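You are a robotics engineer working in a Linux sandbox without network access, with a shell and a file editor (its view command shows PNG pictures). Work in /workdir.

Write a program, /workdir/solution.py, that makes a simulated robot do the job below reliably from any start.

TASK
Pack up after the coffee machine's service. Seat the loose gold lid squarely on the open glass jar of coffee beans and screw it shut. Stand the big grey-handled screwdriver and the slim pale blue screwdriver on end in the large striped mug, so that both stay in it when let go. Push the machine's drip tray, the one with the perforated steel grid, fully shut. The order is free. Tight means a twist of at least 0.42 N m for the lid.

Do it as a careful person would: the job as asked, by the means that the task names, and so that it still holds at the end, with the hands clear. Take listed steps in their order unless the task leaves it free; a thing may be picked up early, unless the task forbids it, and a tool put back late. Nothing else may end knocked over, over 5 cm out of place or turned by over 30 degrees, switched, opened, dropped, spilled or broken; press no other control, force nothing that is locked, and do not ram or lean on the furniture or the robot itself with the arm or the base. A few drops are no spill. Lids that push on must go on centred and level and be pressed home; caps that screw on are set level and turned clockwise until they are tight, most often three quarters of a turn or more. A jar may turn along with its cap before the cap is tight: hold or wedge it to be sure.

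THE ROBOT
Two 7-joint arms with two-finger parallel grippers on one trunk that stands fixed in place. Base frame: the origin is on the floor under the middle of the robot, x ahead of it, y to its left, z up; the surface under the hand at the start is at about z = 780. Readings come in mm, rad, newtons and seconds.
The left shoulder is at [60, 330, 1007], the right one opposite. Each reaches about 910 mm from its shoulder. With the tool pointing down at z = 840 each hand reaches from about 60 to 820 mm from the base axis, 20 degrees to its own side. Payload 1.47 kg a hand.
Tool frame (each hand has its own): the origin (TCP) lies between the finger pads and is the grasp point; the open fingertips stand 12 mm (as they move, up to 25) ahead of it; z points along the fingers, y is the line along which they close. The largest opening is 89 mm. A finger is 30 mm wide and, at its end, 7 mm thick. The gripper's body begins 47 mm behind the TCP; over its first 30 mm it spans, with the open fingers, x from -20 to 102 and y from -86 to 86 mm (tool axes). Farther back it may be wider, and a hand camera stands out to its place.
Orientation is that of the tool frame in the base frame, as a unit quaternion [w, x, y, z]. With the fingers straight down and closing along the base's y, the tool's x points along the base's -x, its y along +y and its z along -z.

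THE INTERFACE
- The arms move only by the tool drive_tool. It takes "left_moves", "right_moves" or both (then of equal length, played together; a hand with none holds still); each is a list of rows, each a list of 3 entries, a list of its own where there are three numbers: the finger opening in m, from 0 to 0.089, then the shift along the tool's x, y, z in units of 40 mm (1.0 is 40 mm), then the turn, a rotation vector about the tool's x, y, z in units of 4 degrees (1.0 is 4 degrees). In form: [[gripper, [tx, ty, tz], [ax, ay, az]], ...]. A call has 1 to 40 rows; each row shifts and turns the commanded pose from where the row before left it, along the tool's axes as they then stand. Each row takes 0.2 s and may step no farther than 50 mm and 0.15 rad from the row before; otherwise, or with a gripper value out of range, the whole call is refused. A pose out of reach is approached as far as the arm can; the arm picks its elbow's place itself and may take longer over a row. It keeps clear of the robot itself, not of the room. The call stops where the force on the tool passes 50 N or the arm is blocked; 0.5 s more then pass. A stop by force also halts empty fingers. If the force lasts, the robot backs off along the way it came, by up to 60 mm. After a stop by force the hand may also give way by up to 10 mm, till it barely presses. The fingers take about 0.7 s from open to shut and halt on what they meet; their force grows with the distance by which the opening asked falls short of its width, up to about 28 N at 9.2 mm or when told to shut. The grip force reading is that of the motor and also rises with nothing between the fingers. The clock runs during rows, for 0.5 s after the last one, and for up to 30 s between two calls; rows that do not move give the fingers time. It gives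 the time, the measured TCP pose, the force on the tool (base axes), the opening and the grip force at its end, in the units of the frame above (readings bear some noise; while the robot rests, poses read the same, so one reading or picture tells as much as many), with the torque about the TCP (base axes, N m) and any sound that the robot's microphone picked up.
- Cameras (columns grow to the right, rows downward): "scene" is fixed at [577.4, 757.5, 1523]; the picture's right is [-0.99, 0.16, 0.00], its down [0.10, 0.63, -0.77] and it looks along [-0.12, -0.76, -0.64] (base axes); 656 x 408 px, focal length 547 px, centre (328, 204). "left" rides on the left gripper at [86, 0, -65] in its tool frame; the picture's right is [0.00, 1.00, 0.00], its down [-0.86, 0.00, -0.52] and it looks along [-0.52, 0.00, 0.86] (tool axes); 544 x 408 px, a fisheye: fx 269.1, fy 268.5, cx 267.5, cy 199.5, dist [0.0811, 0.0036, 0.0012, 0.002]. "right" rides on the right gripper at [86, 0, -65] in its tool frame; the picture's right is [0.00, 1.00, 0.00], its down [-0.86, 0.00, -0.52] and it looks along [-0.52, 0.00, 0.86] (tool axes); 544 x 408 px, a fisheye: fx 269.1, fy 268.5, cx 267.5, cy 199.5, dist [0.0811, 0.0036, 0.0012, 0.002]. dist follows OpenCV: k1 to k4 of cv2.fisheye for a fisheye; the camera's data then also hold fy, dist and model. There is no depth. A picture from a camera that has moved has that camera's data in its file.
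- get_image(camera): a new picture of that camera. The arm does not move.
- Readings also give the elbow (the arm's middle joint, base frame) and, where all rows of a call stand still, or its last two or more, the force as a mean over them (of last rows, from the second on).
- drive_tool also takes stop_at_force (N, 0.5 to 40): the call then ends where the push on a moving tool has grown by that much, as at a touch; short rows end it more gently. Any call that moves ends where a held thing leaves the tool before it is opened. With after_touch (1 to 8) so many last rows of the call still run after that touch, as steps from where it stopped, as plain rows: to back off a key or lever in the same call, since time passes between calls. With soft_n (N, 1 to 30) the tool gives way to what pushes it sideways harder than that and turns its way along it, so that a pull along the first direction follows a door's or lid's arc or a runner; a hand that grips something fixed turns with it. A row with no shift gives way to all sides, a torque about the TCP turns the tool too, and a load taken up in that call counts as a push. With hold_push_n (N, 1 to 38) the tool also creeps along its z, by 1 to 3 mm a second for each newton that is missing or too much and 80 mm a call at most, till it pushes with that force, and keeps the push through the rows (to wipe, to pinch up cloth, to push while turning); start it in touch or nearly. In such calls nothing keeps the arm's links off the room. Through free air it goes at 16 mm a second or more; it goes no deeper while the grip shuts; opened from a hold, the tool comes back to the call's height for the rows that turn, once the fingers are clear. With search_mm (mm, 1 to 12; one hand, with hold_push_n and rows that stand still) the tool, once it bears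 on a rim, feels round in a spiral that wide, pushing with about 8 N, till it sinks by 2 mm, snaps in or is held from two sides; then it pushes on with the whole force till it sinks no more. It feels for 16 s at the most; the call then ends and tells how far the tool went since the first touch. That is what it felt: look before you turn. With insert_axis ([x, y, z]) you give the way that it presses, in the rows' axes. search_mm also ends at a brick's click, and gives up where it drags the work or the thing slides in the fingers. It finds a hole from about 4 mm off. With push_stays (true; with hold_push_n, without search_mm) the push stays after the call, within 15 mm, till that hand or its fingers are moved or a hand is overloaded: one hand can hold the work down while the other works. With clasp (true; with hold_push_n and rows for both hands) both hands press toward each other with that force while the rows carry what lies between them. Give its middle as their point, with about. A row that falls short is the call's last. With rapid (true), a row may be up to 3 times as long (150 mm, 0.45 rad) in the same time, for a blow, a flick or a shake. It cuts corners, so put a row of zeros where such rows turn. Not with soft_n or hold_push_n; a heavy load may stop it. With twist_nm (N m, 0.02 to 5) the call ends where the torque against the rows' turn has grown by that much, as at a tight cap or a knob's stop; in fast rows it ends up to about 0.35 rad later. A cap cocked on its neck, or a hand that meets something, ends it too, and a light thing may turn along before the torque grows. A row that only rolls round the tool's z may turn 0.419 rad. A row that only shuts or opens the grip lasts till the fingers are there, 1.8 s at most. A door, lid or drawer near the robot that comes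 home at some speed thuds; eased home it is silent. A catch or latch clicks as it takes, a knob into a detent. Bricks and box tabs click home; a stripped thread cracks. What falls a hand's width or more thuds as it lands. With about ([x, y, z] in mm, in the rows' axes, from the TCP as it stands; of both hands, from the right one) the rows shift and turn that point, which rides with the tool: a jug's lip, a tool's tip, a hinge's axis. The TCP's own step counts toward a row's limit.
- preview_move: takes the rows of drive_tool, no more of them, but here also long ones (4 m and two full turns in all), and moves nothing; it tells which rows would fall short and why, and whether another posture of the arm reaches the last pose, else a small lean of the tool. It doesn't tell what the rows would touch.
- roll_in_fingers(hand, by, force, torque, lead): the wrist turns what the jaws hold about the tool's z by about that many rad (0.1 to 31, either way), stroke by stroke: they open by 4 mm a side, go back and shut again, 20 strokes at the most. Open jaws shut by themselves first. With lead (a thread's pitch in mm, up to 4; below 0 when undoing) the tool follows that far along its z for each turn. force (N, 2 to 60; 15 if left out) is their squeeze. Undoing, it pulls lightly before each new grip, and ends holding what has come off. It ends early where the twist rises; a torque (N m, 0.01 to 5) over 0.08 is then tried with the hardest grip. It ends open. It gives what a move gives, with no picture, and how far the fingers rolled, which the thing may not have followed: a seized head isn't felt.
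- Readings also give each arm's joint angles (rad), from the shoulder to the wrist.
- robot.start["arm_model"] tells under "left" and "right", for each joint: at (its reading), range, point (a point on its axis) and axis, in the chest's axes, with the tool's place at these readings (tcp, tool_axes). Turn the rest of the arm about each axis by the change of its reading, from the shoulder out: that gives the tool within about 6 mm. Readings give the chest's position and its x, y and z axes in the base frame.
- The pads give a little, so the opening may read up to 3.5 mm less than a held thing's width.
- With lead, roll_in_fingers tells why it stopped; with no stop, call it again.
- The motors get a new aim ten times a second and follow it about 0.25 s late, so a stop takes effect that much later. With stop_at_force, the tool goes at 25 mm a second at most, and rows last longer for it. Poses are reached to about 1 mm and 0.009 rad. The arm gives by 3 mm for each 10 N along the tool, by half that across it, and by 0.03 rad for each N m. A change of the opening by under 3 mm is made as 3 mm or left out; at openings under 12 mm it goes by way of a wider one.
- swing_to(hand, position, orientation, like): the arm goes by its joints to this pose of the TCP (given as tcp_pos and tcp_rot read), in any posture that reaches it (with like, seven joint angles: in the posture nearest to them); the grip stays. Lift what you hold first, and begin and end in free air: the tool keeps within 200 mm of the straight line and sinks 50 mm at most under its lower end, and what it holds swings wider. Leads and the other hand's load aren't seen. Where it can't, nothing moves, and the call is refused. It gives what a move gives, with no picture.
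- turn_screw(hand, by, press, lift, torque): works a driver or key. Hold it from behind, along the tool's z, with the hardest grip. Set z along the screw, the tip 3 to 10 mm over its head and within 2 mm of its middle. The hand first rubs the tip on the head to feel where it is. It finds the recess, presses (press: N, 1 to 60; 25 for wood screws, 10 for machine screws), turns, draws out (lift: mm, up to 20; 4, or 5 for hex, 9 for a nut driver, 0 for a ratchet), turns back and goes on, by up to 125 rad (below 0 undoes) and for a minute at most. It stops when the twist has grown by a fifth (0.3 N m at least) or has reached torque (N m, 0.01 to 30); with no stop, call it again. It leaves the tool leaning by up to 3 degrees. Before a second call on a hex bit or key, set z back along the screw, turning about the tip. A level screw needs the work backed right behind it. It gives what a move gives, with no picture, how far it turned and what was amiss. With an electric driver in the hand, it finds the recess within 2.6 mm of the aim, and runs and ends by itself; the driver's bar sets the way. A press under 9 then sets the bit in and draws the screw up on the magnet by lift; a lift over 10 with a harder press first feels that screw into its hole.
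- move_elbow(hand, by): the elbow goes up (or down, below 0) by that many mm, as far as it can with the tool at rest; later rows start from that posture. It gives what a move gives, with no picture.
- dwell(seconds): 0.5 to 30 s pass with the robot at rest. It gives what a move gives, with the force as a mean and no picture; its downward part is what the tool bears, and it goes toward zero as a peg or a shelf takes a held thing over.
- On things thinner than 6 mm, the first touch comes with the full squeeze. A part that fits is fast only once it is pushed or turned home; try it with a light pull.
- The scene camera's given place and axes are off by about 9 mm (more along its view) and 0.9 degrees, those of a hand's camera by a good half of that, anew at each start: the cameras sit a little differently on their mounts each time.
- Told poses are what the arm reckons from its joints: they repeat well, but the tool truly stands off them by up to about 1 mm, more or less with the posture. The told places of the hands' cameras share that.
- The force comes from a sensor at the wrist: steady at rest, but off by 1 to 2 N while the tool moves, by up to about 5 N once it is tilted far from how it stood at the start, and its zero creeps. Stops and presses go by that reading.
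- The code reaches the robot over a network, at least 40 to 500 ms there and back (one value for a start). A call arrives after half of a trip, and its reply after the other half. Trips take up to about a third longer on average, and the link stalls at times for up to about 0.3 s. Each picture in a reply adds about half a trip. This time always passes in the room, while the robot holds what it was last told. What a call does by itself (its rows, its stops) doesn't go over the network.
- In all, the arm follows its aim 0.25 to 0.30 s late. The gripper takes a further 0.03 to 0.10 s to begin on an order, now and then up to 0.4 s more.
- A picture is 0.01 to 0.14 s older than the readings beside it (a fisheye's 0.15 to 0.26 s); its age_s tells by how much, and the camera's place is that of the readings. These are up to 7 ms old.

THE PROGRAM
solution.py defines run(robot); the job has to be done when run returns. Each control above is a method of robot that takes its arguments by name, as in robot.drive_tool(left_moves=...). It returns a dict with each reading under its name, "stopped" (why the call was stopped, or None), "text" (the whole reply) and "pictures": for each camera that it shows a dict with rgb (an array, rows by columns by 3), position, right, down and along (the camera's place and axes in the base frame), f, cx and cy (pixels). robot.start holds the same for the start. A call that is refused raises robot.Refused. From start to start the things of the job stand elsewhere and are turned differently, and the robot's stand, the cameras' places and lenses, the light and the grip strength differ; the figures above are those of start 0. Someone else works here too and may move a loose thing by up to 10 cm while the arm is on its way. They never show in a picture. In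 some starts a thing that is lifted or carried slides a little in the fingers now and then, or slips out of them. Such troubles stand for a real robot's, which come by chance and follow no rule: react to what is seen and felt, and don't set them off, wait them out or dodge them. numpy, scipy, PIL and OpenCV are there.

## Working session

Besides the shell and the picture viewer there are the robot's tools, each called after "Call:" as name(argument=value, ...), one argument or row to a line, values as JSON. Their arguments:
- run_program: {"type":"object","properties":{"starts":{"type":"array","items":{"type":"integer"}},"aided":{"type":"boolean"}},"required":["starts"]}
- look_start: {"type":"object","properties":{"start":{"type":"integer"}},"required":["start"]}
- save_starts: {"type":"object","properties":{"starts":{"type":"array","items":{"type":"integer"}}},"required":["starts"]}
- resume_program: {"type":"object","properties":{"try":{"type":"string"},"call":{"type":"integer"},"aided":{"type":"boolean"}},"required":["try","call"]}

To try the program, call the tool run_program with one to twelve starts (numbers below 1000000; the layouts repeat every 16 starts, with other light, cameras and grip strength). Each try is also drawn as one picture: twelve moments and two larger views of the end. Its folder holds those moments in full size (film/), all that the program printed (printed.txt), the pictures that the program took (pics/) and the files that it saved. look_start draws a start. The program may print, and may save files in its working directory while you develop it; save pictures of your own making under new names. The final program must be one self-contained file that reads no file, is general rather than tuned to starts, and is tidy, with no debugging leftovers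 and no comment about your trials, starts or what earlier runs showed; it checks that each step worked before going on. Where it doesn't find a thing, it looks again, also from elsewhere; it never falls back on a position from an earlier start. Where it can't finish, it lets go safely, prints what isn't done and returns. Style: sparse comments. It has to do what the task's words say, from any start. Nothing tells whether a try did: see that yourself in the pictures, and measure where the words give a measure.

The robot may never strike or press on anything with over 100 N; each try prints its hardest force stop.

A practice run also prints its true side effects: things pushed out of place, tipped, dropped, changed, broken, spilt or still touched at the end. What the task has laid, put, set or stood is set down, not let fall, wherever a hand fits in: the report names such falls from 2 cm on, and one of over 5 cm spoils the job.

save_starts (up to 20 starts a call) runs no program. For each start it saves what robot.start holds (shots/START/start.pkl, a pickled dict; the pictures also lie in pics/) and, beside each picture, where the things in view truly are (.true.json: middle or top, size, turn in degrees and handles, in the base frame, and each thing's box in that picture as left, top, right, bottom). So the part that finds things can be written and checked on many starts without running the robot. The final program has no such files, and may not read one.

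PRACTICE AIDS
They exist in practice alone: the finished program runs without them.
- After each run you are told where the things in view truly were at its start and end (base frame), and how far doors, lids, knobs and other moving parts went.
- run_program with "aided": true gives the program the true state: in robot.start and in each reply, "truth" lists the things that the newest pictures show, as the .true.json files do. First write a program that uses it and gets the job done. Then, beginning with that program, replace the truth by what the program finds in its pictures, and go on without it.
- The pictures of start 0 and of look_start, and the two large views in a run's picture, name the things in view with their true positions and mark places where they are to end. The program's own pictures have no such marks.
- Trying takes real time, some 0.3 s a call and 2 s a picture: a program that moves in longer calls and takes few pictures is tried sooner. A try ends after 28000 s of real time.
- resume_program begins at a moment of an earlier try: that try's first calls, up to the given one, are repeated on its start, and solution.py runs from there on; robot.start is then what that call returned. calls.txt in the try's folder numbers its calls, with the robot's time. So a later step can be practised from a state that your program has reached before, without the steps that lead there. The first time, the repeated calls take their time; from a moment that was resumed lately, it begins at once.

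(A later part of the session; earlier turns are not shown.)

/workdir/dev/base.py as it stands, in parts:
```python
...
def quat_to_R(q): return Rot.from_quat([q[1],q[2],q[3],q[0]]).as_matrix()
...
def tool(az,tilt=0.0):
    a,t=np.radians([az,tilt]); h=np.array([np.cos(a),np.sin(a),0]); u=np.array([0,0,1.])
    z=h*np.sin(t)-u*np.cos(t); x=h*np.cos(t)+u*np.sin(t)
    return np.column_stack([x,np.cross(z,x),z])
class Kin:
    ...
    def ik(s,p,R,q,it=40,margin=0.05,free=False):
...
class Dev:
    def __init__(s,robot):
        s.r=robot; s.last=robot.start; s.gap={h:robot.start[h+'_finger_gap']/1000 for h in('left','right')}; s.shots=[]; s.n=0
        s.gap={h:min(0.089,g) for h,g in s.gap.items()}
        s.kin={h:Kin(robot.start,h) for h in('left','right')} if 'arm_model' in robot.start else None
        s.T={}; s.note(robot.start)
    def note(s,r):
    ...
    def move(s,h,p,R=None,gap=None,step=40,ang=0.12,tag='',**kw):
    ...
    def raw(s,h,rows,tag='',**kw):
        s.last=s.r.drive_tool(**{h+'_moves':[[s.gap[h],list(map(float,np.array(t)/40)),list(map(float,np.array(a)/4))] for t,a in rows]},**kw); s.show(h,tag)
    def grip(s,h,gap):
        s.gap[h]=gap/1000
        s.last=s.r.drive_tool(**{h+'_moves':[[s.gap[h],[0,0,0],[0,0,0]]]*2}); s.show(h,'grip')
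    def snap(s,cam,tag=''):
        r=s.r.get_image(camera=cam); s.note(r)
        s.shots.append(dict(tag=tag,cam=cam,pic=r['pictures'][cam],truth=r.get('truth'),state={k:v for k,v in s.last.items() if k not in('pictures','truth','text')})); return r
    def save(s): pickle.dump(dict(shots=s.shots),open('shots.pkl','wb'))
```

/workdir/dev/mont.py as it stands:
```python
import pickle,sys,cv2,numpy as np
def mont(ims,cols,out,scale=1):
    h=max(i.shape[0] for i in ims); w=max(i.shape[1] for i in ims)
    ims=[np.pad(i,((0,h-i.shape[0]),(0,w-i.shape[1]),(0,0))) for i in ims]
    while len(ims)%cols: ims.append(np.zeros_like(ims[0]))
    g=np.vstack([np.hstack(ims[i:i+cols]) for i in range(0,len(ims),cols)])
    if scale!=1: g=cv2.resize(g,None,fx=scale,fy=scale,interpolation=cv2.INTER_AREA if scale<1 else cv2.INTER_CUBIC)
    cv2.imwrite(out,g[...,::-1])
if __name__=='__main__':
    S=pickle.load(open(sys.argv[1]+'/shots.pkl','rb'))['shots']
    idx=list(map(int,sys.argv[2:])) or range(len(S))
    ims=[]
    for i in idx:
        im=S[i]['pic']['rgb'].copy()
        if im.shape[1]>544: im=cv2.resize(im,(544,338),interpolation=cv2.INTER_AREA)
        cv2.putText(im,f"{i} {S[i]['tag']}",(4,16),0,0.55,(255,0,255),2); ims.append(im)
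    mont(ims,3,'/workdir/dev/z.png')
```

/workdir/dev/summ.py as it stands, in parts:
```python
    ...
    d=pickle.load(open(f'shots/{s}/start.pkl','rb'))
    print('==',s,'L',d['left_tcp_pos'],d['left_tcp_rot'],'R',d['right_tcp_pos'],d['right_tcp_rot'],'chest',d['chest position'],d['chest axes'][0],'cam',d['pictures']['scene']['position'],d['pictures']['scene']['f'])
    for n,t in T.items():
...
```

```bash
cd /workdir && head -16 runs/004_start0/printed.txt | cut -c1-300
```

```text
True
chest position: [-0.0, -0.1, 1007.0]
 t 48.6 l [405.9, 308.8, 909.1] [-0.001, 0.0, 1.0, 0.003] F [-2.2, -0.8, 6.4] T [0.21, 0.13, 0.04] gap 70.7 27.0 q [0.66, -0.4, -0.57, 2.55, -0.27, 0.96, -2.86] stop None []
 t 51.1 l [405.5, 309.3, 908.8] [0.002, 0.261, 0.965, 0.004] F [-0.7, 0.5, 4.9] T [0.33, -0.02, 0.04] gap 70.7 28.0 q [1.17, -0.68, -1.02, 2.53, -0.65, 1.11, -3.07] stop None []
    [405.0, 311.0, 897.0] 150.0 0 [405.0, 310.0, 839.0] -7.0
 t 54.2 l [405.2, 308.8, 909.3] [0.001, 0.499, 0.866, 0.003] F [-0.7, 1.3, 3.5] T [0.13, -0.11, 0.02] gap 70.3 27.1 q [1.82, -1.79, -1.03, 2.42, -1.31, 2.09, -3.08] stop None []
    [405.0, 310.0, 897.0] 120.0 1 [405.0, 310.0, 839.0] -26.0
 t 55.8 l [405.3, 307.4, 909.3] [0.001, 0.518, 0.855, 0.003] F [0.0, 0.6, 3.9] T [0.14, -0.22, 0.04] gap 70.3 28.1 q [1.93, -1.94, -0.96, 2.41, -1.37, 2.25, -3.08] stop None ['left hand out of reach, approached as far as the arm can: row 1 (row 1: joint 2, 7 at its end (1 is at the shoulder); short 
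    [405.0, 309.0, 897.0] 118.0 1 [405.0, 309.0, 839.0] -28.0
 t 57.5 l [404.2, 306.8, 909.5] [-0.001, 0.518, 0.855, 0.002] F [0.8, 0.5, 0.3] T [0.06, -0.21, 0.02] gap 70.3 27.8 q [2.0, -2.01, -0.91, 2.41, -1.4, 2.34, -3.06] stop None ['left hand out of reach, approached as far as the arm can: row 1 (row 1: joint 2, 7 at its end (1 is at the shoulder); short b
    [404.0, 308.0, 897.0] 118.0 1 [404.0, 308.0, 839.0] -28.0
 t 59.2 l [404.2, 306.2, 909.3] [-0.003, 0.521, 0.854, 0.003] F [0.3, 0.6, 0.3] T [0.1, -0.2, 0.02] gap 70.3 27.0 q [2.0, -2.01, -0.91, 2.4, -1.4, 2.34, -3.06] stop None ['left hand out of reach, approached as far as the arm can: row 1 (row 1: joint 2, 7 at its end (1 is at the shoulder); short by 0
    [404.0, 307.0, 897.0] 117.0 1 [403.0, 308.0, 840.0] -29.0
 t 60.9 l [403.3, 305.1, 909.5] [-0.005, 0.522, 0.853, 0.001] F [-0.3, -0.2, -2.6] T [0.01, -0.05, 0.0] gap 70.3 27.9 q [2.0, -2.01, -0.91, 2.4, -1.39, 2.34, -3.06] stop None ['left hand out of reach, approached as far as the arm can: row 1 (row 1: joint 2, 7 at its end (1 is at the shoulder); short
    [403.0, 306.0, 897.0] 117.0 1 [402.0, 307.0, 840.0] -29.0
 t 62.6 l [403.2, 304.5, 909.8] [-0.005, 0.525, 0.851, 0.001] F [-0.1, -0.2, -2.9] T [0.02, -0.01, -0.01] gap 70.3 27.3 q [2.0, -2.01, -0.91, 2.4, -1.39, 2.34, -3.06] stop None ['left hand out of reach, approached as far as the arm can: row 1 (row 1: joint 2, 7 at its end (1 is at the shoulder); sho
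```

```bash
cd /workdir && cat > dev/exp3.py <<'E'
Z=[0,0,0]
def run(robot):
    d=Dev(robot)
    try: go(d,robot)
    finally: d.save()
def go(d,robot):
    def st(): d.snap('left'); print('   ',d.T['lid']['centre'],d.T['lid']['yaw'],d.T['lid']['tilt'],d.T['bean jar']['centre'],d.T['bean jar']['yaw'])
    for k in range(2):
        d.grip('left',86)
        d.raw('left',[(Z,[0,0,-20])]*12)
        d.grip('left',0); st()
        d.raw('left',[(Z,Z)]*4,hold_push_n=30)
        for i in range(6):
            d.raw('left',[(Z,[0,0,5])]*8+[(Z,Z)]*2,hold_push_n=30,twist_nm=0.6)
            st()
            if d.last['stopped']: return
E
cat dev/base.py dev/exp3.py > solution.py
```

```text
(no output)
```

Call:
resume_program(
  try="003_start0",
  call=35,
  aided=true,
)

```text
start 0: the program ran to its end; ended at 91 s after 24 calls; force stops 1, the hardest at 50 N; side effects: bean jar was pushed out of place; bean jar/cap is still touched; picture: runs/005_start0/film.png
truly, at the start (base frame, mm): bean jar middle [405.0, 309.0, 839.0], turned 6.0 degrees; grey screwdriver middle [799.0, 170.0, 791.0], turned -178.0 degrees; striped mug middle [586.0, -9.0, 825.0], turned -149.0 degrees; blue screwdriver middle [688.0, 144.0, 787.0], turned -172.0 degrees; drip tray middle [553.0, -213.0, 805.0], slid to 115.0 (shut 0.0, open 230.0); cup size dial middle [568.0, -125.0, 1056.0], turned to 0.0 degrees (shut 0.0, open 120.0); power key middle [566.0, -178.0, 1053.0], slid to -0.0 (shut 0.0, open 2.0); coffee key middle [565.0, -206.0, 1053.0], slid to -0.0 (shut 0.0, open 2.0); rinse key middle [566.0, -234.0, 1053.0], slid to -0.0 (shut 0.0, open 2.0); aroma dial middle [568.0, -285.0, 1053.0], turned to 0.0 degrees (shut 0.0, open 120.0); rail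 bracket middle [641.0, -268.0, 1057.0], slid to 0.0 (shut 0.0, open 8.0); coffee spout middle [542.0, -206.0, 927.0], slid to 0.0 (shut 0.0, open 12.0); brew unit middle [702.0, -252.0, 945.0], turned 180.0 degrees; service door middle [697.0, -301.0, 957.0], turned to 0.0 degrees (shut 0.0, open 100.0); drip grid middle [460.0, -199.0, 813.0], turned 180.0 degrees; coffee machine middle [744.0, -199.0, 942.0], turned 180.0 degrees
truly, at the end (base frame, mm): bean jar middle [314.0, 305.0, 839.0], turned -135.0 degrees; grey screwdriver middle [799.0, 170.0, 791.0], turned -178.0 degrees; striped mug middle [586.0, -9.0, 825.0], turned -149.0 degrees; blue screwdriver middle [688.0, 144.0, 787.0], turned -172.0 degrees; drip tray middle [668.0, -213.0, 805.0], slid to -0.0 (shut 0.0, open 230.0); lid middle [314.0, 305.0, 897.0], turned 27.0 degrees; coffee spout middle [542.0, -206.0, 926.0], slid to 0.1 (shut 0.0, open 12.0); cup size dial middle [568.0, -125.0, 1056.0], turned to 0.0 degrees (shut 0.0, open 120.0); torch switch middle [663.0, 285.0, 816.0], slid to -0.0 (shut 0.0, open 6.0); pocket torch middle [672.0, 289.0, 797.0], turned 20.0 degrees; espresso cup middle [630.0, 450.0, 808.0], turned -160.0 degrees; drip grid middle [574.0, -199.0, 813.0], turned 180.0 degrees; rail bracket middle [641.0, -268.0, 1057.0], slid to 0.0 (shut 0.0, open 8.0); teaspoon middle [580.0, 570.0, 787.0], turned -128.0 degrees; brew unit middle [702.0, -252.0, 945.0], turned 180.0 degrees; flat brush middle [659.0, 73.0, 784.0], turned -170.0 degrees
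truly, parts that move: drip tray slides from 0 (shut) to 230 (open) mm: 115 at the start, -0 to 115 on the way, -0 at the end; cup size dial turns from 0 (shut) to 120 (open) degrees: 0 at the start, 0 to 0 on the way, 0 at the end; power key slides from 0 (shut) to 2 (open) mm: -0 at the start, -0 to -0 on the way, -0 at the end; coffee key slides from 0 (shut) to 2 (open) mm: -0 at the start, -0 to -0 on the way, -0 at the end; rinse key slides from 0 (shut) to 2 (open) mm: -0 at the start, -0 to -0 on the way, -0 at the end; aroma dial turns from 0 (shut) to 120 (open) degrees: 0 at the start, 0 to 0 on the way, 0 at the end; rail bracket slides from 0 (shut) to 8 (open) mm: 0 at the start, 0 to 0 on the way, 0 at the end; coffee spout slides from 0 (shut) to 12 (open) mm: 0 at the start, 0 to 0.1 on the way, 0.1 at the end
, 30.2] T [-0.31, 0.17, 0.23] gap 70.3 26.6 q [0.15, -0.31, -0.09, 2.58, -0.03, 0.84, -0.26] stop None []
    [413.0, 308.0, 897.0] 106.0 0 [413.0, 308.0, 839.0] -57.0
 t 66.9 l [412.7, 306.6, 894.9] [0.003, 0.868, -0.497, 0.009] F [-0.7, -4.1, 30.1] T [-0.18, 0.38, 0.25] gap 70.3 27.3 q [0.25, -0.31, -0.18, 2.57, -0.06, 0.86, -0.94] stop None []
    [412.0, 309.0, 897.0] 66.0 0 [412.0, 309.0, 839.0] -97.0
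 t 70.4 l [411.4, 307.6, 894.4] [0.002, -0.646, 0.763, -0.004] F [-4.4, -2.3, 30.4] T [0.14, 0.41, 0.27] gap 71.1 28.0 q [0.34, -0.31, -0.27, 2.58, -0.11, 0.86, -1.59] stop None []
    [412.0, 310.0, 897.0] 26.0 0 [412.0, 310.0, 839.0] -136.0
 t 73.9 l [412.3, 307.8, 894.1] [0.01, -0.346, 0.938, -0.003] F [-1.7, -1.8, 28.8] T [0.37, 0.21, 0.2] gap 71.1 28.0 q [0.43, -0.33, -0.36, 2.58, -0.16, 0.85, -2.25] stop None []
    [415.0, 309.0, 897.0] -14.0 0 [415.0, 309.0, 839.0] -176.0
 t 77.4 l [414.3, 307.5, 893.9] [0.015, -0.004, 1.0, -0.006] F [-0.4, -0.5, 31.4] T [-0.22, -0.07, 0.26] gap 71.1 28.1 q [0.54, -0.34, -0.47, 2.58, -0.19, 0.85, -2.92] stop None []
    [417.0, 308.0, 897.0] -54.0 0 [417.0, 308.0, 839.0] 144.0
grip t 80.0 l [414.3, 307.3, 893.4] [0.014, -0.003, 1.0, -0.005] F [-0.3, -0.2, 0.0] T [0.03, -0.04, 0.0] gap 85.5 0.0 q [0.54, -0.34, -0.47, 2.58, -0.2, 0.85, -2.92] stop None []
 t 83.3 l [405.4, 309.3, 874.7] [0.001, 0.865, 0.502, -0.001] F [0.5, -0.2, -0.1] T [0.04, -0.01, -0.01] gap 85.5 0.0 q [-0.06, -0.28, 0.12, 2.62, 0.05, 0.81, 1.07] stop None []
grip t 85.2 l [405.2, 309.4, 874.7] [0.0, 0.867, 0.499, -0.001] F [0.1, -0.4, 0.1] T [0.05, 0.01, 0.0] gap 0.0 23.0 q [-0.06, -0.28, 0.12, 2.62, 0.05, 0.81, 1.07] stop None []
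    [320.0, 301.0, 897.0] 24.0 0 [320.0, 301.0, 839.0] -138.0
 t 87.5 l [405.6, 308.9, 851.1] [0.0, 0.867, 0.499, -0.001] F [0.0, -0.4, -0.1] T [0.06, 0.0, 0.0] gap 0.0 22.2 q [-0.06, -0.22, 0.12, 2.64, 0.04, 0.72, 1.07] stop None []
 t 90.3 l [406.2, 308.4, 804.6] [-0.002, 0.985, 0.173, -0.001] F [0.0, 0.1, 1.0] T [0.05, -0.06, -0.01] gap 0.0 0.1 q [0.0, -0.09, 0.06, 2.68, 0.01, 0.55, 0.41] stop stopped in row 10 (left hand): the force on the tool passed its limit at 50 N (the readings are from after the stop); the commanded pose is now the measured one ['stops so far: 1, the hardest at 50 N', 'stopped in row 10 (left hand): the force on the tool passed its limit at 50 N (the readings are from after the stop); the commanded pose is now the measured one']
    [314.0, 305.0, 897.0] 27.0 0 [314.0, 305.0, 839.0] -135.0
```

```bash
cd /workdir && cat runs/005_start0/printed.txt | cut -c1-250
```

```text
grip t 48.4 l [405.5, 309.2, 909.2] [0.0, 0.001, 1.0, 0.001] F [-0.1, -0.1, 0.2] T [0.02, 0.0, -0.01] gap 85.5 0.2 q [0.65, -0.41, -0.57, 2.56, -0.27, 0.96, -2.86] stop None []
 t 51.7 l [405.2, 308.6, 908.7] [0.0, 0.866, 0.501, 0.0] F [-0.3, -0.4, 0.1] T [0.06, -0.04, -0.01] gap 85.5 0.1 q [-0.03, -0.35, 0.09, 2.57, 0.04, 0.92, 1.08] stop None []
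grip t 54.0 l [405.4, 308.5, 909.0] [-0.001, 0.867, 0.498, 0.0] F [0.2, -0.5, 0.1] T [0.05, -0.01, -0.01] gap 71.4 27.5 q [-0.03, -0.35, 0.09, 2.56, 0.04, 0.92, 1.08] stop None []
    [406.0, 309.0, 897.0] -180.0 0 [406.0, 309.0, 839.0] 6.0
 t 56.3 l [407.4, 308.3, 900.8] [0.002, 0.867, 0.498, 0.003] F [-5.6, -0.3, 18.3] T [0.03, 0.1, -0.03] gap 70.7 26.4 q [-0.03, -0.33, 0.09, 2.58, 0.04, 0.89, 1.08] stop None []
 t 60.0 l [412.4, 308.5, 895.5] [0.0, 0.984, 0.177, 0.01] F [-1.7, 0.2, 28.4] T [0.24, 0.14, 0.22] gap 70.3 25.7 q [0.06, -0.31, 0.0, 2.58, -0.0, 0.85, 0.42] stop None []
    [411.0, 308.0, 897.0] 146.0 0 [411.0, 308.0, 839.0] -17.0
 t 63.5 l [414.3, 307.4, 895.1] [0.003, 0.985, -0.171, 0.014] F [0.6, -1.7, 30.2] T [-0.31, 0.17, 0.23] gap 70.3 26.6 q [0.15, -0.31, -0.09, 2.58, -0.03, 0.84, -0.26] stop None []
    [413.0, 308.0, 897.0] 106.0 0 [413.0, 308.0, 839.0] -57.0
 t 66.9 l [412.7, 306.6, 894.9] [0.003, 0.868, -0.497, 0.009] F [-0.7, -4.1, 30.1] T [-0.18, 0.38, 0.25] gap 70.3 27.3 q [0.25, -0.31, -0.18, 2.57, -0.06, 0.86, -0.94] stop None []
    [412.0, 309.0, 897.0] 66.0 0 [412.0, 309.0, 839.0] -97.0
 t 70.4 l [411.4, 307.6, 894.4] [0.002, -0.646, 0.763, -0.004] F [-4.4, -2.3, 30.4] T [0.14, 0.41, 0.27] gap 71.1 28.0 q [0.34, -0.31, -0.27, 2.58, -0.11, 0.86, -1.59] stop None []
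    [412.0, 310.0, 897.0] 26.0 0 [412.0, 310.0, 839.0] -136.0
 t 73.9 l [412.3, 307.8, 894.1] [0.01, -0.346, 0.938, -0.003] F [-1.7, -1.8, 28.8] T [0.37, 0.21, 0.2] gap 71.1 28.0 q [0.43, -0.33, -0.36, 2.58, -0.16, 0.85, -2.25] stop None []
    [415.0, 309.0, 897.0] -14.0 0 [415.0, 309.0, 839.0] -176.0
 t 77.4 l [414.3, 307.5, 893.9] [0.015, -0.004, 1.0, -0.006] F [-0.4, -0.5, 31.4] T [-0.22, -0.07, 0.26] gap 71.1 28.1 q [0.54, -0.34, -0.47, 2.58, -0.19, 0.85, -2.92] stop None []
    [417.0, 308.0, 897.0] -54.0 0 [417.0, 308.0, 839.0] 144.0
grip t 80.0 l [414.3, 307.3, 893.4] [0.014, -0.003, 1.0, -0.005] F [-0.3, -0.2, 0.0] T [0.03, -0.04, 0.0] gap 85.5 0.0 q [0.54, -0.34, -0.47, 2.58, -0.2, 0.85, -2.92] stop None []
 t 83.3 l [405.4, 309.3, 874.7] [0.001, 0.865, 0.502, -0.001] F [0.5, -0.2, -0.1] T [0.04, -0.01, -0.01] gap 85.5 0.0 q [-0.06, -0.28, 0.12, 2.62, 0.05, 0.81, 1.07] stop None []
grip t 85.2 l [405.2, 309.4, 874.7] [0.0, 0.867, 0.499, -0.001] F [0.1, -0.4, 0.1] T [0.05, 0.01, 0.0] gap 0.0 23.0 q [-0.06, -0.28, 0.12, 2.62, 0.05, 0.81, 1.07] stop None []
    [320.0, 301.0, 897.0] 24.0 0 [320.0, 301.0, 839.0] -138.0
 t 87.5 l [405.6, 308.9, 851.1] [0.0, 0.867, 0.499, -0.001] F [0.0, -0.4, -0.1] T [0.06, 0.0, 0.0] gap 0.0 22.2 q [-0.06, -0.22, 0.12, 2.64, 0.04, 0.72, 1.07] stop None []
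 t 90.3 l [406.2, 308.4, 804.6] [-0.002, 0.985, 0.173, -0.001] F [0.0, 0.1, 1.0] T [0.05, -0.06, -0.01] gap 0.0 0.1 q [0.0, -0.09, 0.06, 2.68, 0.01, 0.55, 0.41] stop stopped in row 10 (left hand): the force on the tool passed its limit at 50 N (the r
    [314.0, 305.0, 897.0] 27.0 0 [314.0, 305.0, 839.0] -135.0
```

```bash
cd /workdir && cat > dev/exp4.py <<'E'
Z=[0,0,0]
def run(robot):
    d=Dev(robot)
    try: go(d,robot)
    finally: d.save()
def go(d,robot):
    d.move('left',[350,280,1000],tool(180),gap=76)
    d.move('right',[330,-100,1150])
    d.move('right',[350,80,1100],tool(90,90)); d.snap('right','side')
    d.move('left',[350,280,1000],tool(270)); d.snap('right','front')
    d.move('left',[350,280,1000],tool(270),gap=20); d.grip('left',20); d.snap('right','front')
    d.move('right',[300,-200,1100],tool(45,60))
    d.move('left',[500,200,1050],tool(0,20),gap=89); d.snap('left','far')
    d.move('left',[620,120,980],tool(0,35)); d.snap('left','far')
    d.move('left',[680,160,900],tool(0,40)); d.snap('left','mid')
    d.move('left',[650,140,840],tool(8,40),gap=40); d.snap('left','blue')
    d.move('left',[740,168,850],tool(2,40),gap=45); d.snap('left','grey')
    d.move('left',[560,60,1000],tool(0,20),gap=89); d.snap('left','mug')
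E
sed -i 's/^        print(tag,.t.,r/        if not s.quiet or r["stopped"] or s.extra(): print(tag,"t",r/; s/s.T={}; s.note/s.quiet=False; s.T={}; s.note/' dev/base.py
cat dev/base.py dev/exp4.py > solution.py
```

```text
(no output)
```

Call:
run_program(
  starts=[0],
)

```text
start 0: the program ran to its end; ended at 38 s after 22 calls; force stops 0; side effects: none; picture: runs/006_start0/film.png
truly, at the start (base frame, mm): bean jar middle [405.0, 309.0, 839.0], turned 6.0 degrees; grey screwdriver middle [799.0, 170.0, 791.0], turned -178.0 degrees; striped mug middle [586.0, -9.0, 825.0], turned -149.0 degrees; blue screwdriver middle [688.0, 144.0, 787.0], turned -172.0 degrees; drip tray middle [553.0, -213.0, 805.0], slid to 115.0 (shut 0.0, open 230.0); cup size dial middle [568.0, -125.0, 1056.0], turned to 0.0 degrees (shut 0.0, open 120.0); power key middle [566.0, -178.0, 1053.0], slid to -0.0 (shut 0.0, open 2.0); coffee key middle [565.0, -206.0, 1053.0], slid to -0.0 (shut 0.0, open 2.0); rinse key middle [566.0, -234.0, 1053.0], slid to -0.0 (shut 0.0, open 2.0); aroma dial middle [568.0, -285.0, 1053.0], turned to 0.0 degrees (shut 0.0, open 120.0); rail bracket middle [641.0, -268.0, 1057.0], slid to 0.0 (shut 0.0, open 8.0); coffee spout middle [542.0, -206.0, 927.0], slid to 0.0 (shut 0.0, open 12.0); brew unit middle [702.0, -252.0, 945.0], turned 180.0 degrees; service door middle [697.0, -301.0, 957.0], turned to 0.0 degrees (shut 0.0, open 100.0); drip grid middle [460.0, -199.0, 813.0], turned 180.0 degrees; coffee machine middle [744.0, -199.0, 942.0], turned 180.0 degrees
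truly, at the end (base frame, mm): bean jar middle [405.0, 309.0, 839.0], turned 6.0 degrees; grey screwdriver middle [799.0, 170.0, 791.0], turned -178.0 degrees; striped mug middle [586.0, -9.0, 825.0], turned -149.0 degrees; blue screwdriver middle [688.0, 144.0, 787.0], turned -172.0 degrees; drip tray middle [553.0, -213.0, 805.0], slid to 115.0 (shut 0.0, open 230.0); cup size dial middle [568.0, -125.0, 1056.0], turned to 0.0 degrees (shut 0.0, open 120.0); flat brush middle [659.0, 73.0, 784.0], turned -170.0 degrees; power key middle [566.0, -178.0, 1053.0], slid to -0.0 (shut 0.0, open 2.0); coffee key middle [565.0, -206.0, 1053.0], slid to -0.0 (shut 0.0, open 2.0); rinse key middle [566.0, -234.0, 1053.0], slid to -0.0 (shut 0.0, open 2.0); coffee spout middle [542.0, -206.0, 927.0], slid to 0.0 (shut 0.0, open 12.0); aroma dial middle [568.0, -285.0, 1053.0], turned to 0.0 degrees (shut 0.0, open 120.0); lid middle [380.0, 170.0, 787.0], turned 180.0 degrees; torch switch middle [663.0, 285.0, 816.0], slid to -0.0 (shut 0.0, open 6.0); old outlet valve middle [796.0, 16.0, 798.0], turned 180.0 degrees; pocket torch middle [672.0, 289.0, 797.0], turned 20.0 degrees
truly, parts that move: drip tray slides from 0 (shut) to 230 (open) mm: 115 at the start, 115 to 115 on the way, 115 at the end; cup size dial turns from 0 (shut) to 120 (open) degrees: 0 at the start, 0 to 0 on the way, 0 at the end; power key slides from 0 (shut) to 2 (open) mm: -0 at the start, -0 to -0 on the way, -0 at the end; coffee key slides from 0 (shut) to 2 (open) mm: -0 at the start, -0 to -0 on the way, -0 at the end; rinse key slides from 0 (shut) to 2 (open) mm: -0 at the start, -0 to -0 on the way, -0 at the end; aroma dial turns from 0 (shut) to 120 (open) degrees: 0 at the start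, 0 to 0 on the way, 0 at the end; rail bracket slides from 0 (shut) to 8 (open) mm: 0 at the start, 0 to 0 on the way, 0 at the end; coffee spout slides from 0 (shut) to 12 (open) mm: 0 at the start, 0 to 0 on the way, 0 at the end
 ->[ 350  280 1000] t 1.8 l [349.5, 280.7, 1000.1] [-0.001, 0.0, 1.0, 0.0] F [0.2, -0.1, 0.1] T [0.02, 0.04, 0.01] gap 76.0 0.1 q [0.72, -0.71, -0.43, 2.5, -0.28, 1.32, -2.69] stop None []
 ->[ 330 -100 1150] t 3.7 r [329.3, -99.9, 1150.5] [0.002, 0.001, 1.0, 0.001] F [-0.1, 0.5, 0.3] T [-0.07, -0.02, 0.0] gap 88.9 0.1 q [0.36, -0.4, 0.26, 1.89, 0.1, 1.64, -2.54] stop None []
 ->[ 350   80 1100] t 10.0 r [351.4, 80.0, 1099.4] [-0.5, 0.501, 0.5, 0.499] F [-0.1, 0.4, -0.3] T [0.01, 0.0, -0.01] gap 88.9 0.0 q [0.57, -0.28, 0.04, 2.52, 1.98, 1.11, -2.33] stop None []
 ->[ 350  280 1000] t 14.3 l [350.2, 280.0, 1000.3] [0.0, 0.708, -0.706, -0.001] F [-0.2, -0.1, -0.1] T [0.02, -0.04, 0.0] gap 76.0 0.0 q [0.34, -0.64, -0.14, 2.5, -0.09, 1.28, -1.31] stop None []
 ->[ 350  280 1000] t 16.5 l [350.2, 279.9, 999.1] [0.0, -0.707, 0.707, 0.001] F [-0.2, -0.1, -0.1] T [0.01, -0.03, 0.0] gap 20.5 0.0 q [0.34, -0.64, -0.14, 2.51, -0.09, 1.27, -1.31] stop None []
grip t 17.9 l [350.2, 279.9, 999.1] [-0.001, -0.707, 0.707, 0.001] F [0.0, 0.0, 0.0] T [0.0, 0.0, 0.0] gap 20.5 0.1 q [0.34, -0.64, -0.14, 2.51, -0.09, 1.27, -1.31] stop None []
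 ->[ 300 -200 1100] t 21.3 r [299.8, -200.5, 1100.4] [-0.194, 0.8, 0.332, 0.46] F [-0.3, 1.0, 0.1] T [-0.1, 0.02, -0.11] gap 88.9 0.0 q [0.02, -1.6, 0.02, 3.0, 0.81, 1.01, -0.93] stop None []
 ->[ 500  200 1050] t 25.7 l [499.2, 199.5, 1051.9] [0.0, 0.984, -0.003, 0.175] F [0.1, -0.3, 0.0] T [0.03, 0.01, 0.01] gap 88.9 0.0 q [0.04, -0.34, 0.26, 2.24, -0.02, 0.89, 0.3] stop None []
 ->[620 120 980] t 28.1 l [620.3, 120.2, 980.1] [0.001, 0.954, 0.003, 0.3] F [0.0, -0.3, 0.3] T [0.03, 0.01, 0.01] gap 88.9 0.0 q [0.0, 0.12, 0.39, 2.08, -0.64, 0.45, 0.9] stop None []
 ->[680 160 900] t 30.4 l [680.7, 160.2, 900.4] [-0.002, 0.94, -0.002, 0.342] F [-0.1, -0.2, 0.2] T [0.03, 0.0, 0.01] gap 88.9 0.0 q [0.07, 0.38, 0.17, 1.98, -1.12, 0.22, 1.24] stop None []
 ->[650 140 840] t 32.2 l [651.5, 141.7, 840.5] [-0.024, 0.935, 0.068, 0.346] F [0.2, 0.0, 0.4] T [0.01, 0.05, 0.0] gap 39.9 0.1 q [0.28, 0.44, 0.03, 2.0, -1.44, 0.3, 1.77] stop None []
 ->[740 168 850] t 34.3 l [739.4, 165.4, 849.4] [-0.002, 0.94, 0.015, 0.34] F [0.2, -0.1, 0.4] T [0.02, 0.06, 0.03] gap 45.2 0.2 q [0.09, 0.63, 0.13, 1.73, -1.15, 0.22, 1.26] stop None []
 ->[ 560   60 1000] t 37.2 l [559.6, 59.5, 998.7] [-0.002, 0.985, -0.002, 0.174] F [0.1, -0.1, -0.2] T [0.03, -0.01, 0.0] gap 88.9 0.0 q [-0.02, 0.12, 0.6, 1.92, -0.35, 0.85, 0.76] stop None []
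```

```bash
cd /workdir && cat > dev/cam.py <<'E'
import numpy as np, cv2
from scipy.spatial.transform import Rotation as Rot
def Rc(p): return Rot.from_matrix(np.column_stack([p['right'],p['down'],p['along']])).as_matrix()
def project(p,X):
    c=(np.asarray(X,float)-p['position'])@Rc(p)
    r=np.hypot(c[...,0],c[...,1])+1e-9
    if p.get('model')=='fisheye':
        t=np.arctan2(r,c[...,2]); k=p['dist']; t2=t*t
        s=t*(1+t2*(k[0]+t2*(k[1]+t2*(k[2]+t2*k[3]))))/r
    else: s=1/np.maximum(c[...,2],1e-6)
    return np.stack([p['cx']+p['f']*c[...,0]*s,p['cy']+p.get('fy',p['f'])*c[...,1]*s],-1)
def warp(p,X):
    uv=project(p,X).astype(np.float32)
    return cv2.remap(p['rgb'],uv[...,0],uv[...,1],cv2.INTER_CUBIC)
E
cat > dev/t.py <<'E'
import sys; sys.path.insert(0,'dev')
from cam import *; from base import *; from mont import mont
S=pickle.load(open('runs/006_start0/shots.pkl','rb'))['shots']
ims=[]
for i,ax in((0,0),(1,1),(2,1)):
    st=S[i]['state']; P=np.array(st['left_tcp_pos']); R=quat_to_R(st['left_tcp_rot'])
    a,z=np.meshgrid(np.arange(-120,120,.5),np.arange(-220,40,.5))
    X=P+a[...,None]*R[:,ax]+z[...,None]*R[:,2]
    im=warp(S[i]['pic'],X); im=(255*(im/255.)**.6).astype(np.uint8)
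    for v in range(-100,120,20): cv2.line(im,(2*(v+120),0),(2*(v+120),519),(0,255,0) if v==0 else (0,110,255),1); cv2.putText(im,str(v),(2*(v+120)-12,512),0,.35,(255,0,0))
    for v in range(-200,40,20): cv2.line(im,(0,2*(v+220)),(479,2*(v+220)),(0,255,0) if v==0 else (0,110,255),1); cv2.putText(im,str(v),(0,2*(v+220)-2),0,.35,(255,0,0))
    ims.append(im)
mont(ims,3,'dev/z2.png')
E
python3 dev/t.py; python3 dev/mont.py runs/006_start0 3 4 5 6 7 8
```

```text
(no output)
```

View /workdir/dev/z2.png

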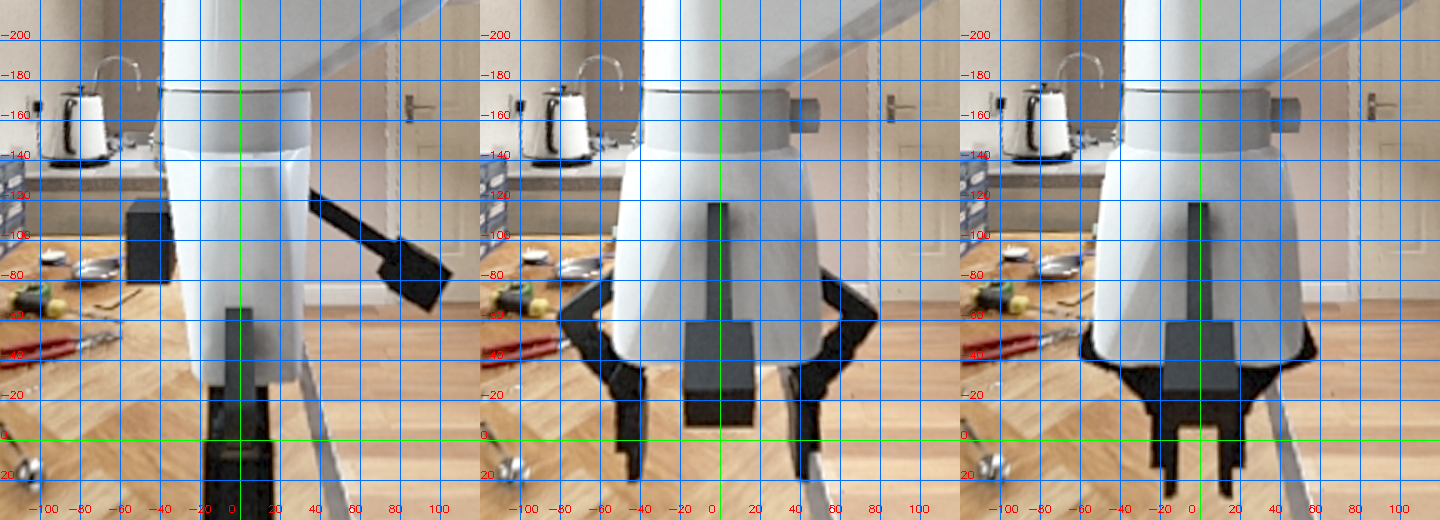

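View /workdir/dev/z.png

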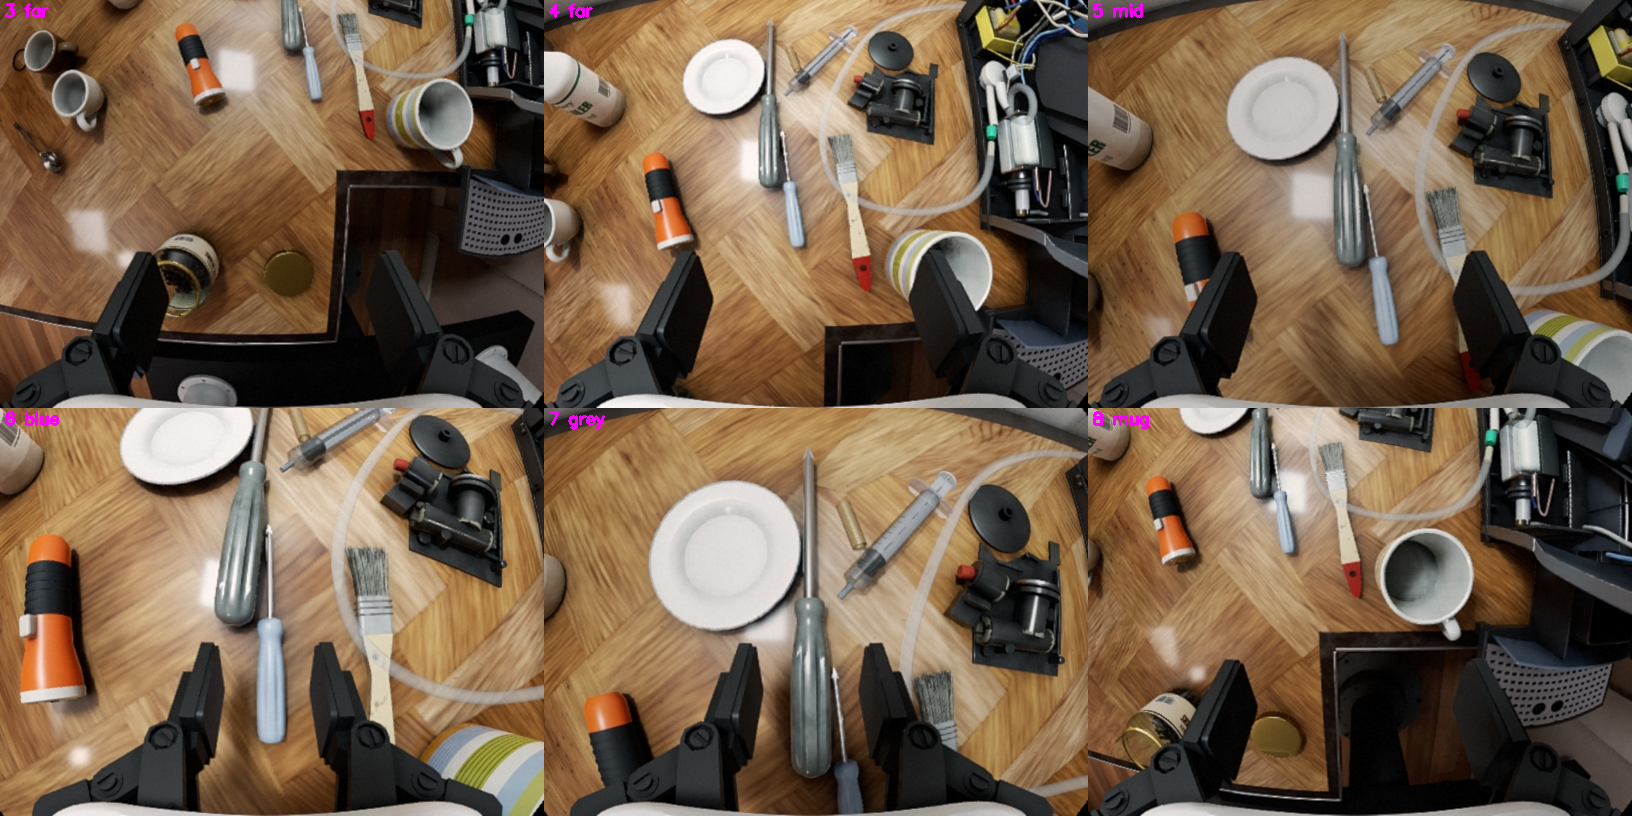

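```bash
cd /workdir && cat > dev/t.py <<'E'
import sys; sys.path.insert(0,'dev')
from base import *
np.set_printoptions(precision=2,suppress=True,linewidth=200)
d=pickle.load(open('/workdir/shots/0/start.pkl','rb'))
k=Kin(d,'right'); rng=np.random.default_rng(0)
for jar in [(307,271),(405,309),(551,151),(498,406)]:
  az0=np.degrees(np.arctan2(jar[1]+330,jar[0]-60))
  for da in (0,15,-15):
    R=tool(az0+da,80); p=np.array([*jar,840.])-8*R[:,2]
    sols=[]
    for i in range(60):
        q0=np.array([np.radians(az0)+rng.normal()*.3,0.8+rng.normal()*.3,rng.normal()*.3,1.2,rng.uniform(-3,3),rng.uniform(-1,1),rng.uniform(-3,3)])
        q,e,pts=k.ik(p,R,q0,it=60)
        if e<2e-3: sols.append((pts[5][2],q,pts))
    sols.sort(key=lambda s:-s[0])
    print(jar,da,len(sols))
    for s in sols[:1]+sols[len(sols)//4:len(sols)//4+1]+sols[-1:]: print('    ',s[1],s[2][3].round(),s[2][5].round())
E
python3 dev/t.py
```

```text
(307, 271) 0 16
     [ 0.16  2.01  1.49  2.13 -0.14 -1.14 -1.84] [ 312. -238.  879.] [145.  70. 904.]
     [ 1.95  1.31 -0.96  2.1   0.12 -1.23  0.93] [  -9.  -44. 1054.] [265.   8. 840.]
     [ 1.02  0.94  0.19  2.09 -0.02 -1.27 -0.16] [ 192.  -97. 1137.] [196.  31. 810.]
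(307, 271) 15 47
     [ 0.93  0.55  0.14  2.13  2.68  0.94 -3.  ] [ 173. -167. 1229.] [266.  36. 958.]
     [ 1.68  0.65 -0.61  2.16  2.78  1.11 -2.65] [  68. -116. 1214.] [241.  38. 950.]
     [ 0.91  0.95  0.1   2.03 -0.48 -1.22  0.  ] [ 221. -114. 1134.] [273.   9. 809.]
(307, 271) -15 43
     [ 1.93  0.69 -0.66  2.09 -2.63  0.8  -3.  ] [  13. -115. 1207.] [154.  88. 958.]
     [ 2.15  0.84 -0.89  2.07 -2.63  0.7  -2.8 ] [ -38. -106. 1177.] [142.  97. 955.]
     [ 1.43  0.95 -0.07  2.03  0.48 -1.22 -0.02] [ 102.  -64. 1134.] [145.  62. 809.]
(405, 309) 0 22
     [ 0.25  1.88  1.5   1.81 -0.1  -1.   -1.7 ] [ 317. -212.  914.] [220. 125. 894.]
     [ 1.71  1.35 -0.94  1.79  0.08 -1.05  0.91] [  61.  -34. 1041.] [334.  52. 838.]
     [ 1.11  1.04 -0.04  1.77  0.   -1.07  0.04] [ 187.  -81. 1109.] [282.  75. 809.]
(405, 309) 15 48
     [ 0.77  0.74  0.24  1.79  2.64  0.77 -3.  ] [ 219. -156. 1189.] [340.  80. 958.]
     [ 1.65  0.9  -0.74  1.86  2.83  1.02 -2.44] [  76.  -74. 1158.] [301.  86. 941.]
     [ 0.68  1.1   0.3   1.72 -0.53 -0.97 -0.07] [ 270. -139. 1096.] [339.  53. 810.]
(405, 309) -15 49
     [ 1.73  0.87 -0.65  1.75 -2.6   0.63 -3.  ] [  53.  -77. 1163.] [234. 143. 958.]
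     [ 1.91  1.03 -0.9   1.72 -2.61  0.52 -2.76] [   8.  -63. 1129.] [221. 155. 954.]
     [ 1.44  1.09 -0.26  1.71  0.53 -0.98  0.03] [ 111.  -51. 1097.] [225. 115. 809.]
(551, 151) 0 17
     [ 1.64  1.62 -1.24  1.97  0.12 -1.11  1.34] [ 90. -36. 975.] [421. -80. 867.]
     [ 1.38  1.21 -0.79  1.95  0.08 -1.15  0.72] [ 152.  -56. 1077.] [400. -68. 828.]
     [ 0.82  0.98 -0.05  1.94  0.01 -1.18  0.04] [ 249. -133. 1126.] [364. -36. 809.]
(551, 151) 15 53
     [ 0.5   0.64  0.19  1.97  2.66  0.86 -3.  ] [ 246. -218. 1211.] [421. -49. 958.]
     [-0.19  1.    0.96  1.89  2.63  0.58  2.69] [ 326. -337. 1140.] [458. -72. 952.]
     [ 0.47  1.01  0.16  1.88 -0.5  -1.11  0.  ] [ 302. -197. 1118.] [417. -76. 809.]
(551, 151) -15 50
     [ 1.47  0.77 -0.65  1.93 -2.62  0.72 -3.  ] [ 114. -100. 1187.] [339.  43. 958.]
     [ 0.71  0.64  0.17  1.99 -2.71  0.95  2.83] [ 217. -183. 1212.] [355.  14. 955.]
     [ 1.08  1.01 -0.16  1.88  0.5  -1.11 -0.  ] [ 198.  -91. 1119.] [321.  22. 809.]
(498, 406) 0 22
     [ 1.4   1.71 -1.35  0.97  0.05 -0.61  1.37] [160. -55. 956.] [432. 150. 869.]
     [ 1.35  1.6  -1.05  0.96  0.05 -0.61  1.04] [167. -55. 972.] [423. 151. 847.]
     [ 1.05  1.42 -0.04  0.95  0.   -0.62  0.03] [ 210.  -73. 1000.] [365. 178. 809.]
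(498, 406) 15 56
     [ 0.66  1.3   0.71  0.91  2.24  0.25 -3.  ] [ 270. -123. 1048.] [423. 180. 958.]
     [ 1.    1.15 -0.01  1.02  2.5   0.51 -2.61] [ 217.  -87. 1078.] [395. 186. 949.]
     [ 0.64  1.65  0.83  0.71 -1.21 -0.36  0.17] [ 270. -127.  947.] [438. 148. 811.]
(498, 406) -15 55
     [ 1.51  1.48 -1.15  0.81 -2.07  0.06 -3.  ] [ 125.  -40. 1011.] [320. 247. 958.]
     [ 0.95  1.16  0.23  1.04 -2.58  0.58  2.49] [ 219.  -89. 1077.] [358. 205. 943.]
     [ 1.46  1.65 -0.88  0.79  1.09 -0.35  0.01] [132. -47. 952.] [309. 221. 809.]
```

```bash
cd /workdir && cat > dev/t.py <<'E'
import sys; sys.path.insert(0,'dev')
from cam import *; from base import *; from mont import mont
S=pickle.load(open('runs/006_start0/shots.pkl','rb'))['shots']
ims=[]
for i,c,yaw,z in((7,(799,170),2,790),(6,(688,144),8,787)):
    u=np.array([np.cos(np.radians(yaw)),np.sin(np.radians(yaw)),0]); v=np.array([-u[1],u[0],0])
    a,b=np.meshgrid(np.arange(-130,130,.2),np.arange(30,-30,-.2))
    X=np.array([*c,z])+a[...,None]*u+b[...,None]*v
    im=warp(S[i]['pic'],X)
    for t in range(-120,130,10): cv2.line(im,(5*(t+130),280),(5*(t+130),299),(0,0,255),1); cv2.putText(im,str(t),(5*(t+130)-10,275),0,.4,(0,0,255))
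    for t in range(-20,30,10): cv2.line(im,(0,5*(30-t)),(20,5*(30-t)),(0,0,255),1)
    ims.append(im)
mont(ims,1,'dev/z2.png')
E
python3 dev/t.py
```

```text
(no output)
```

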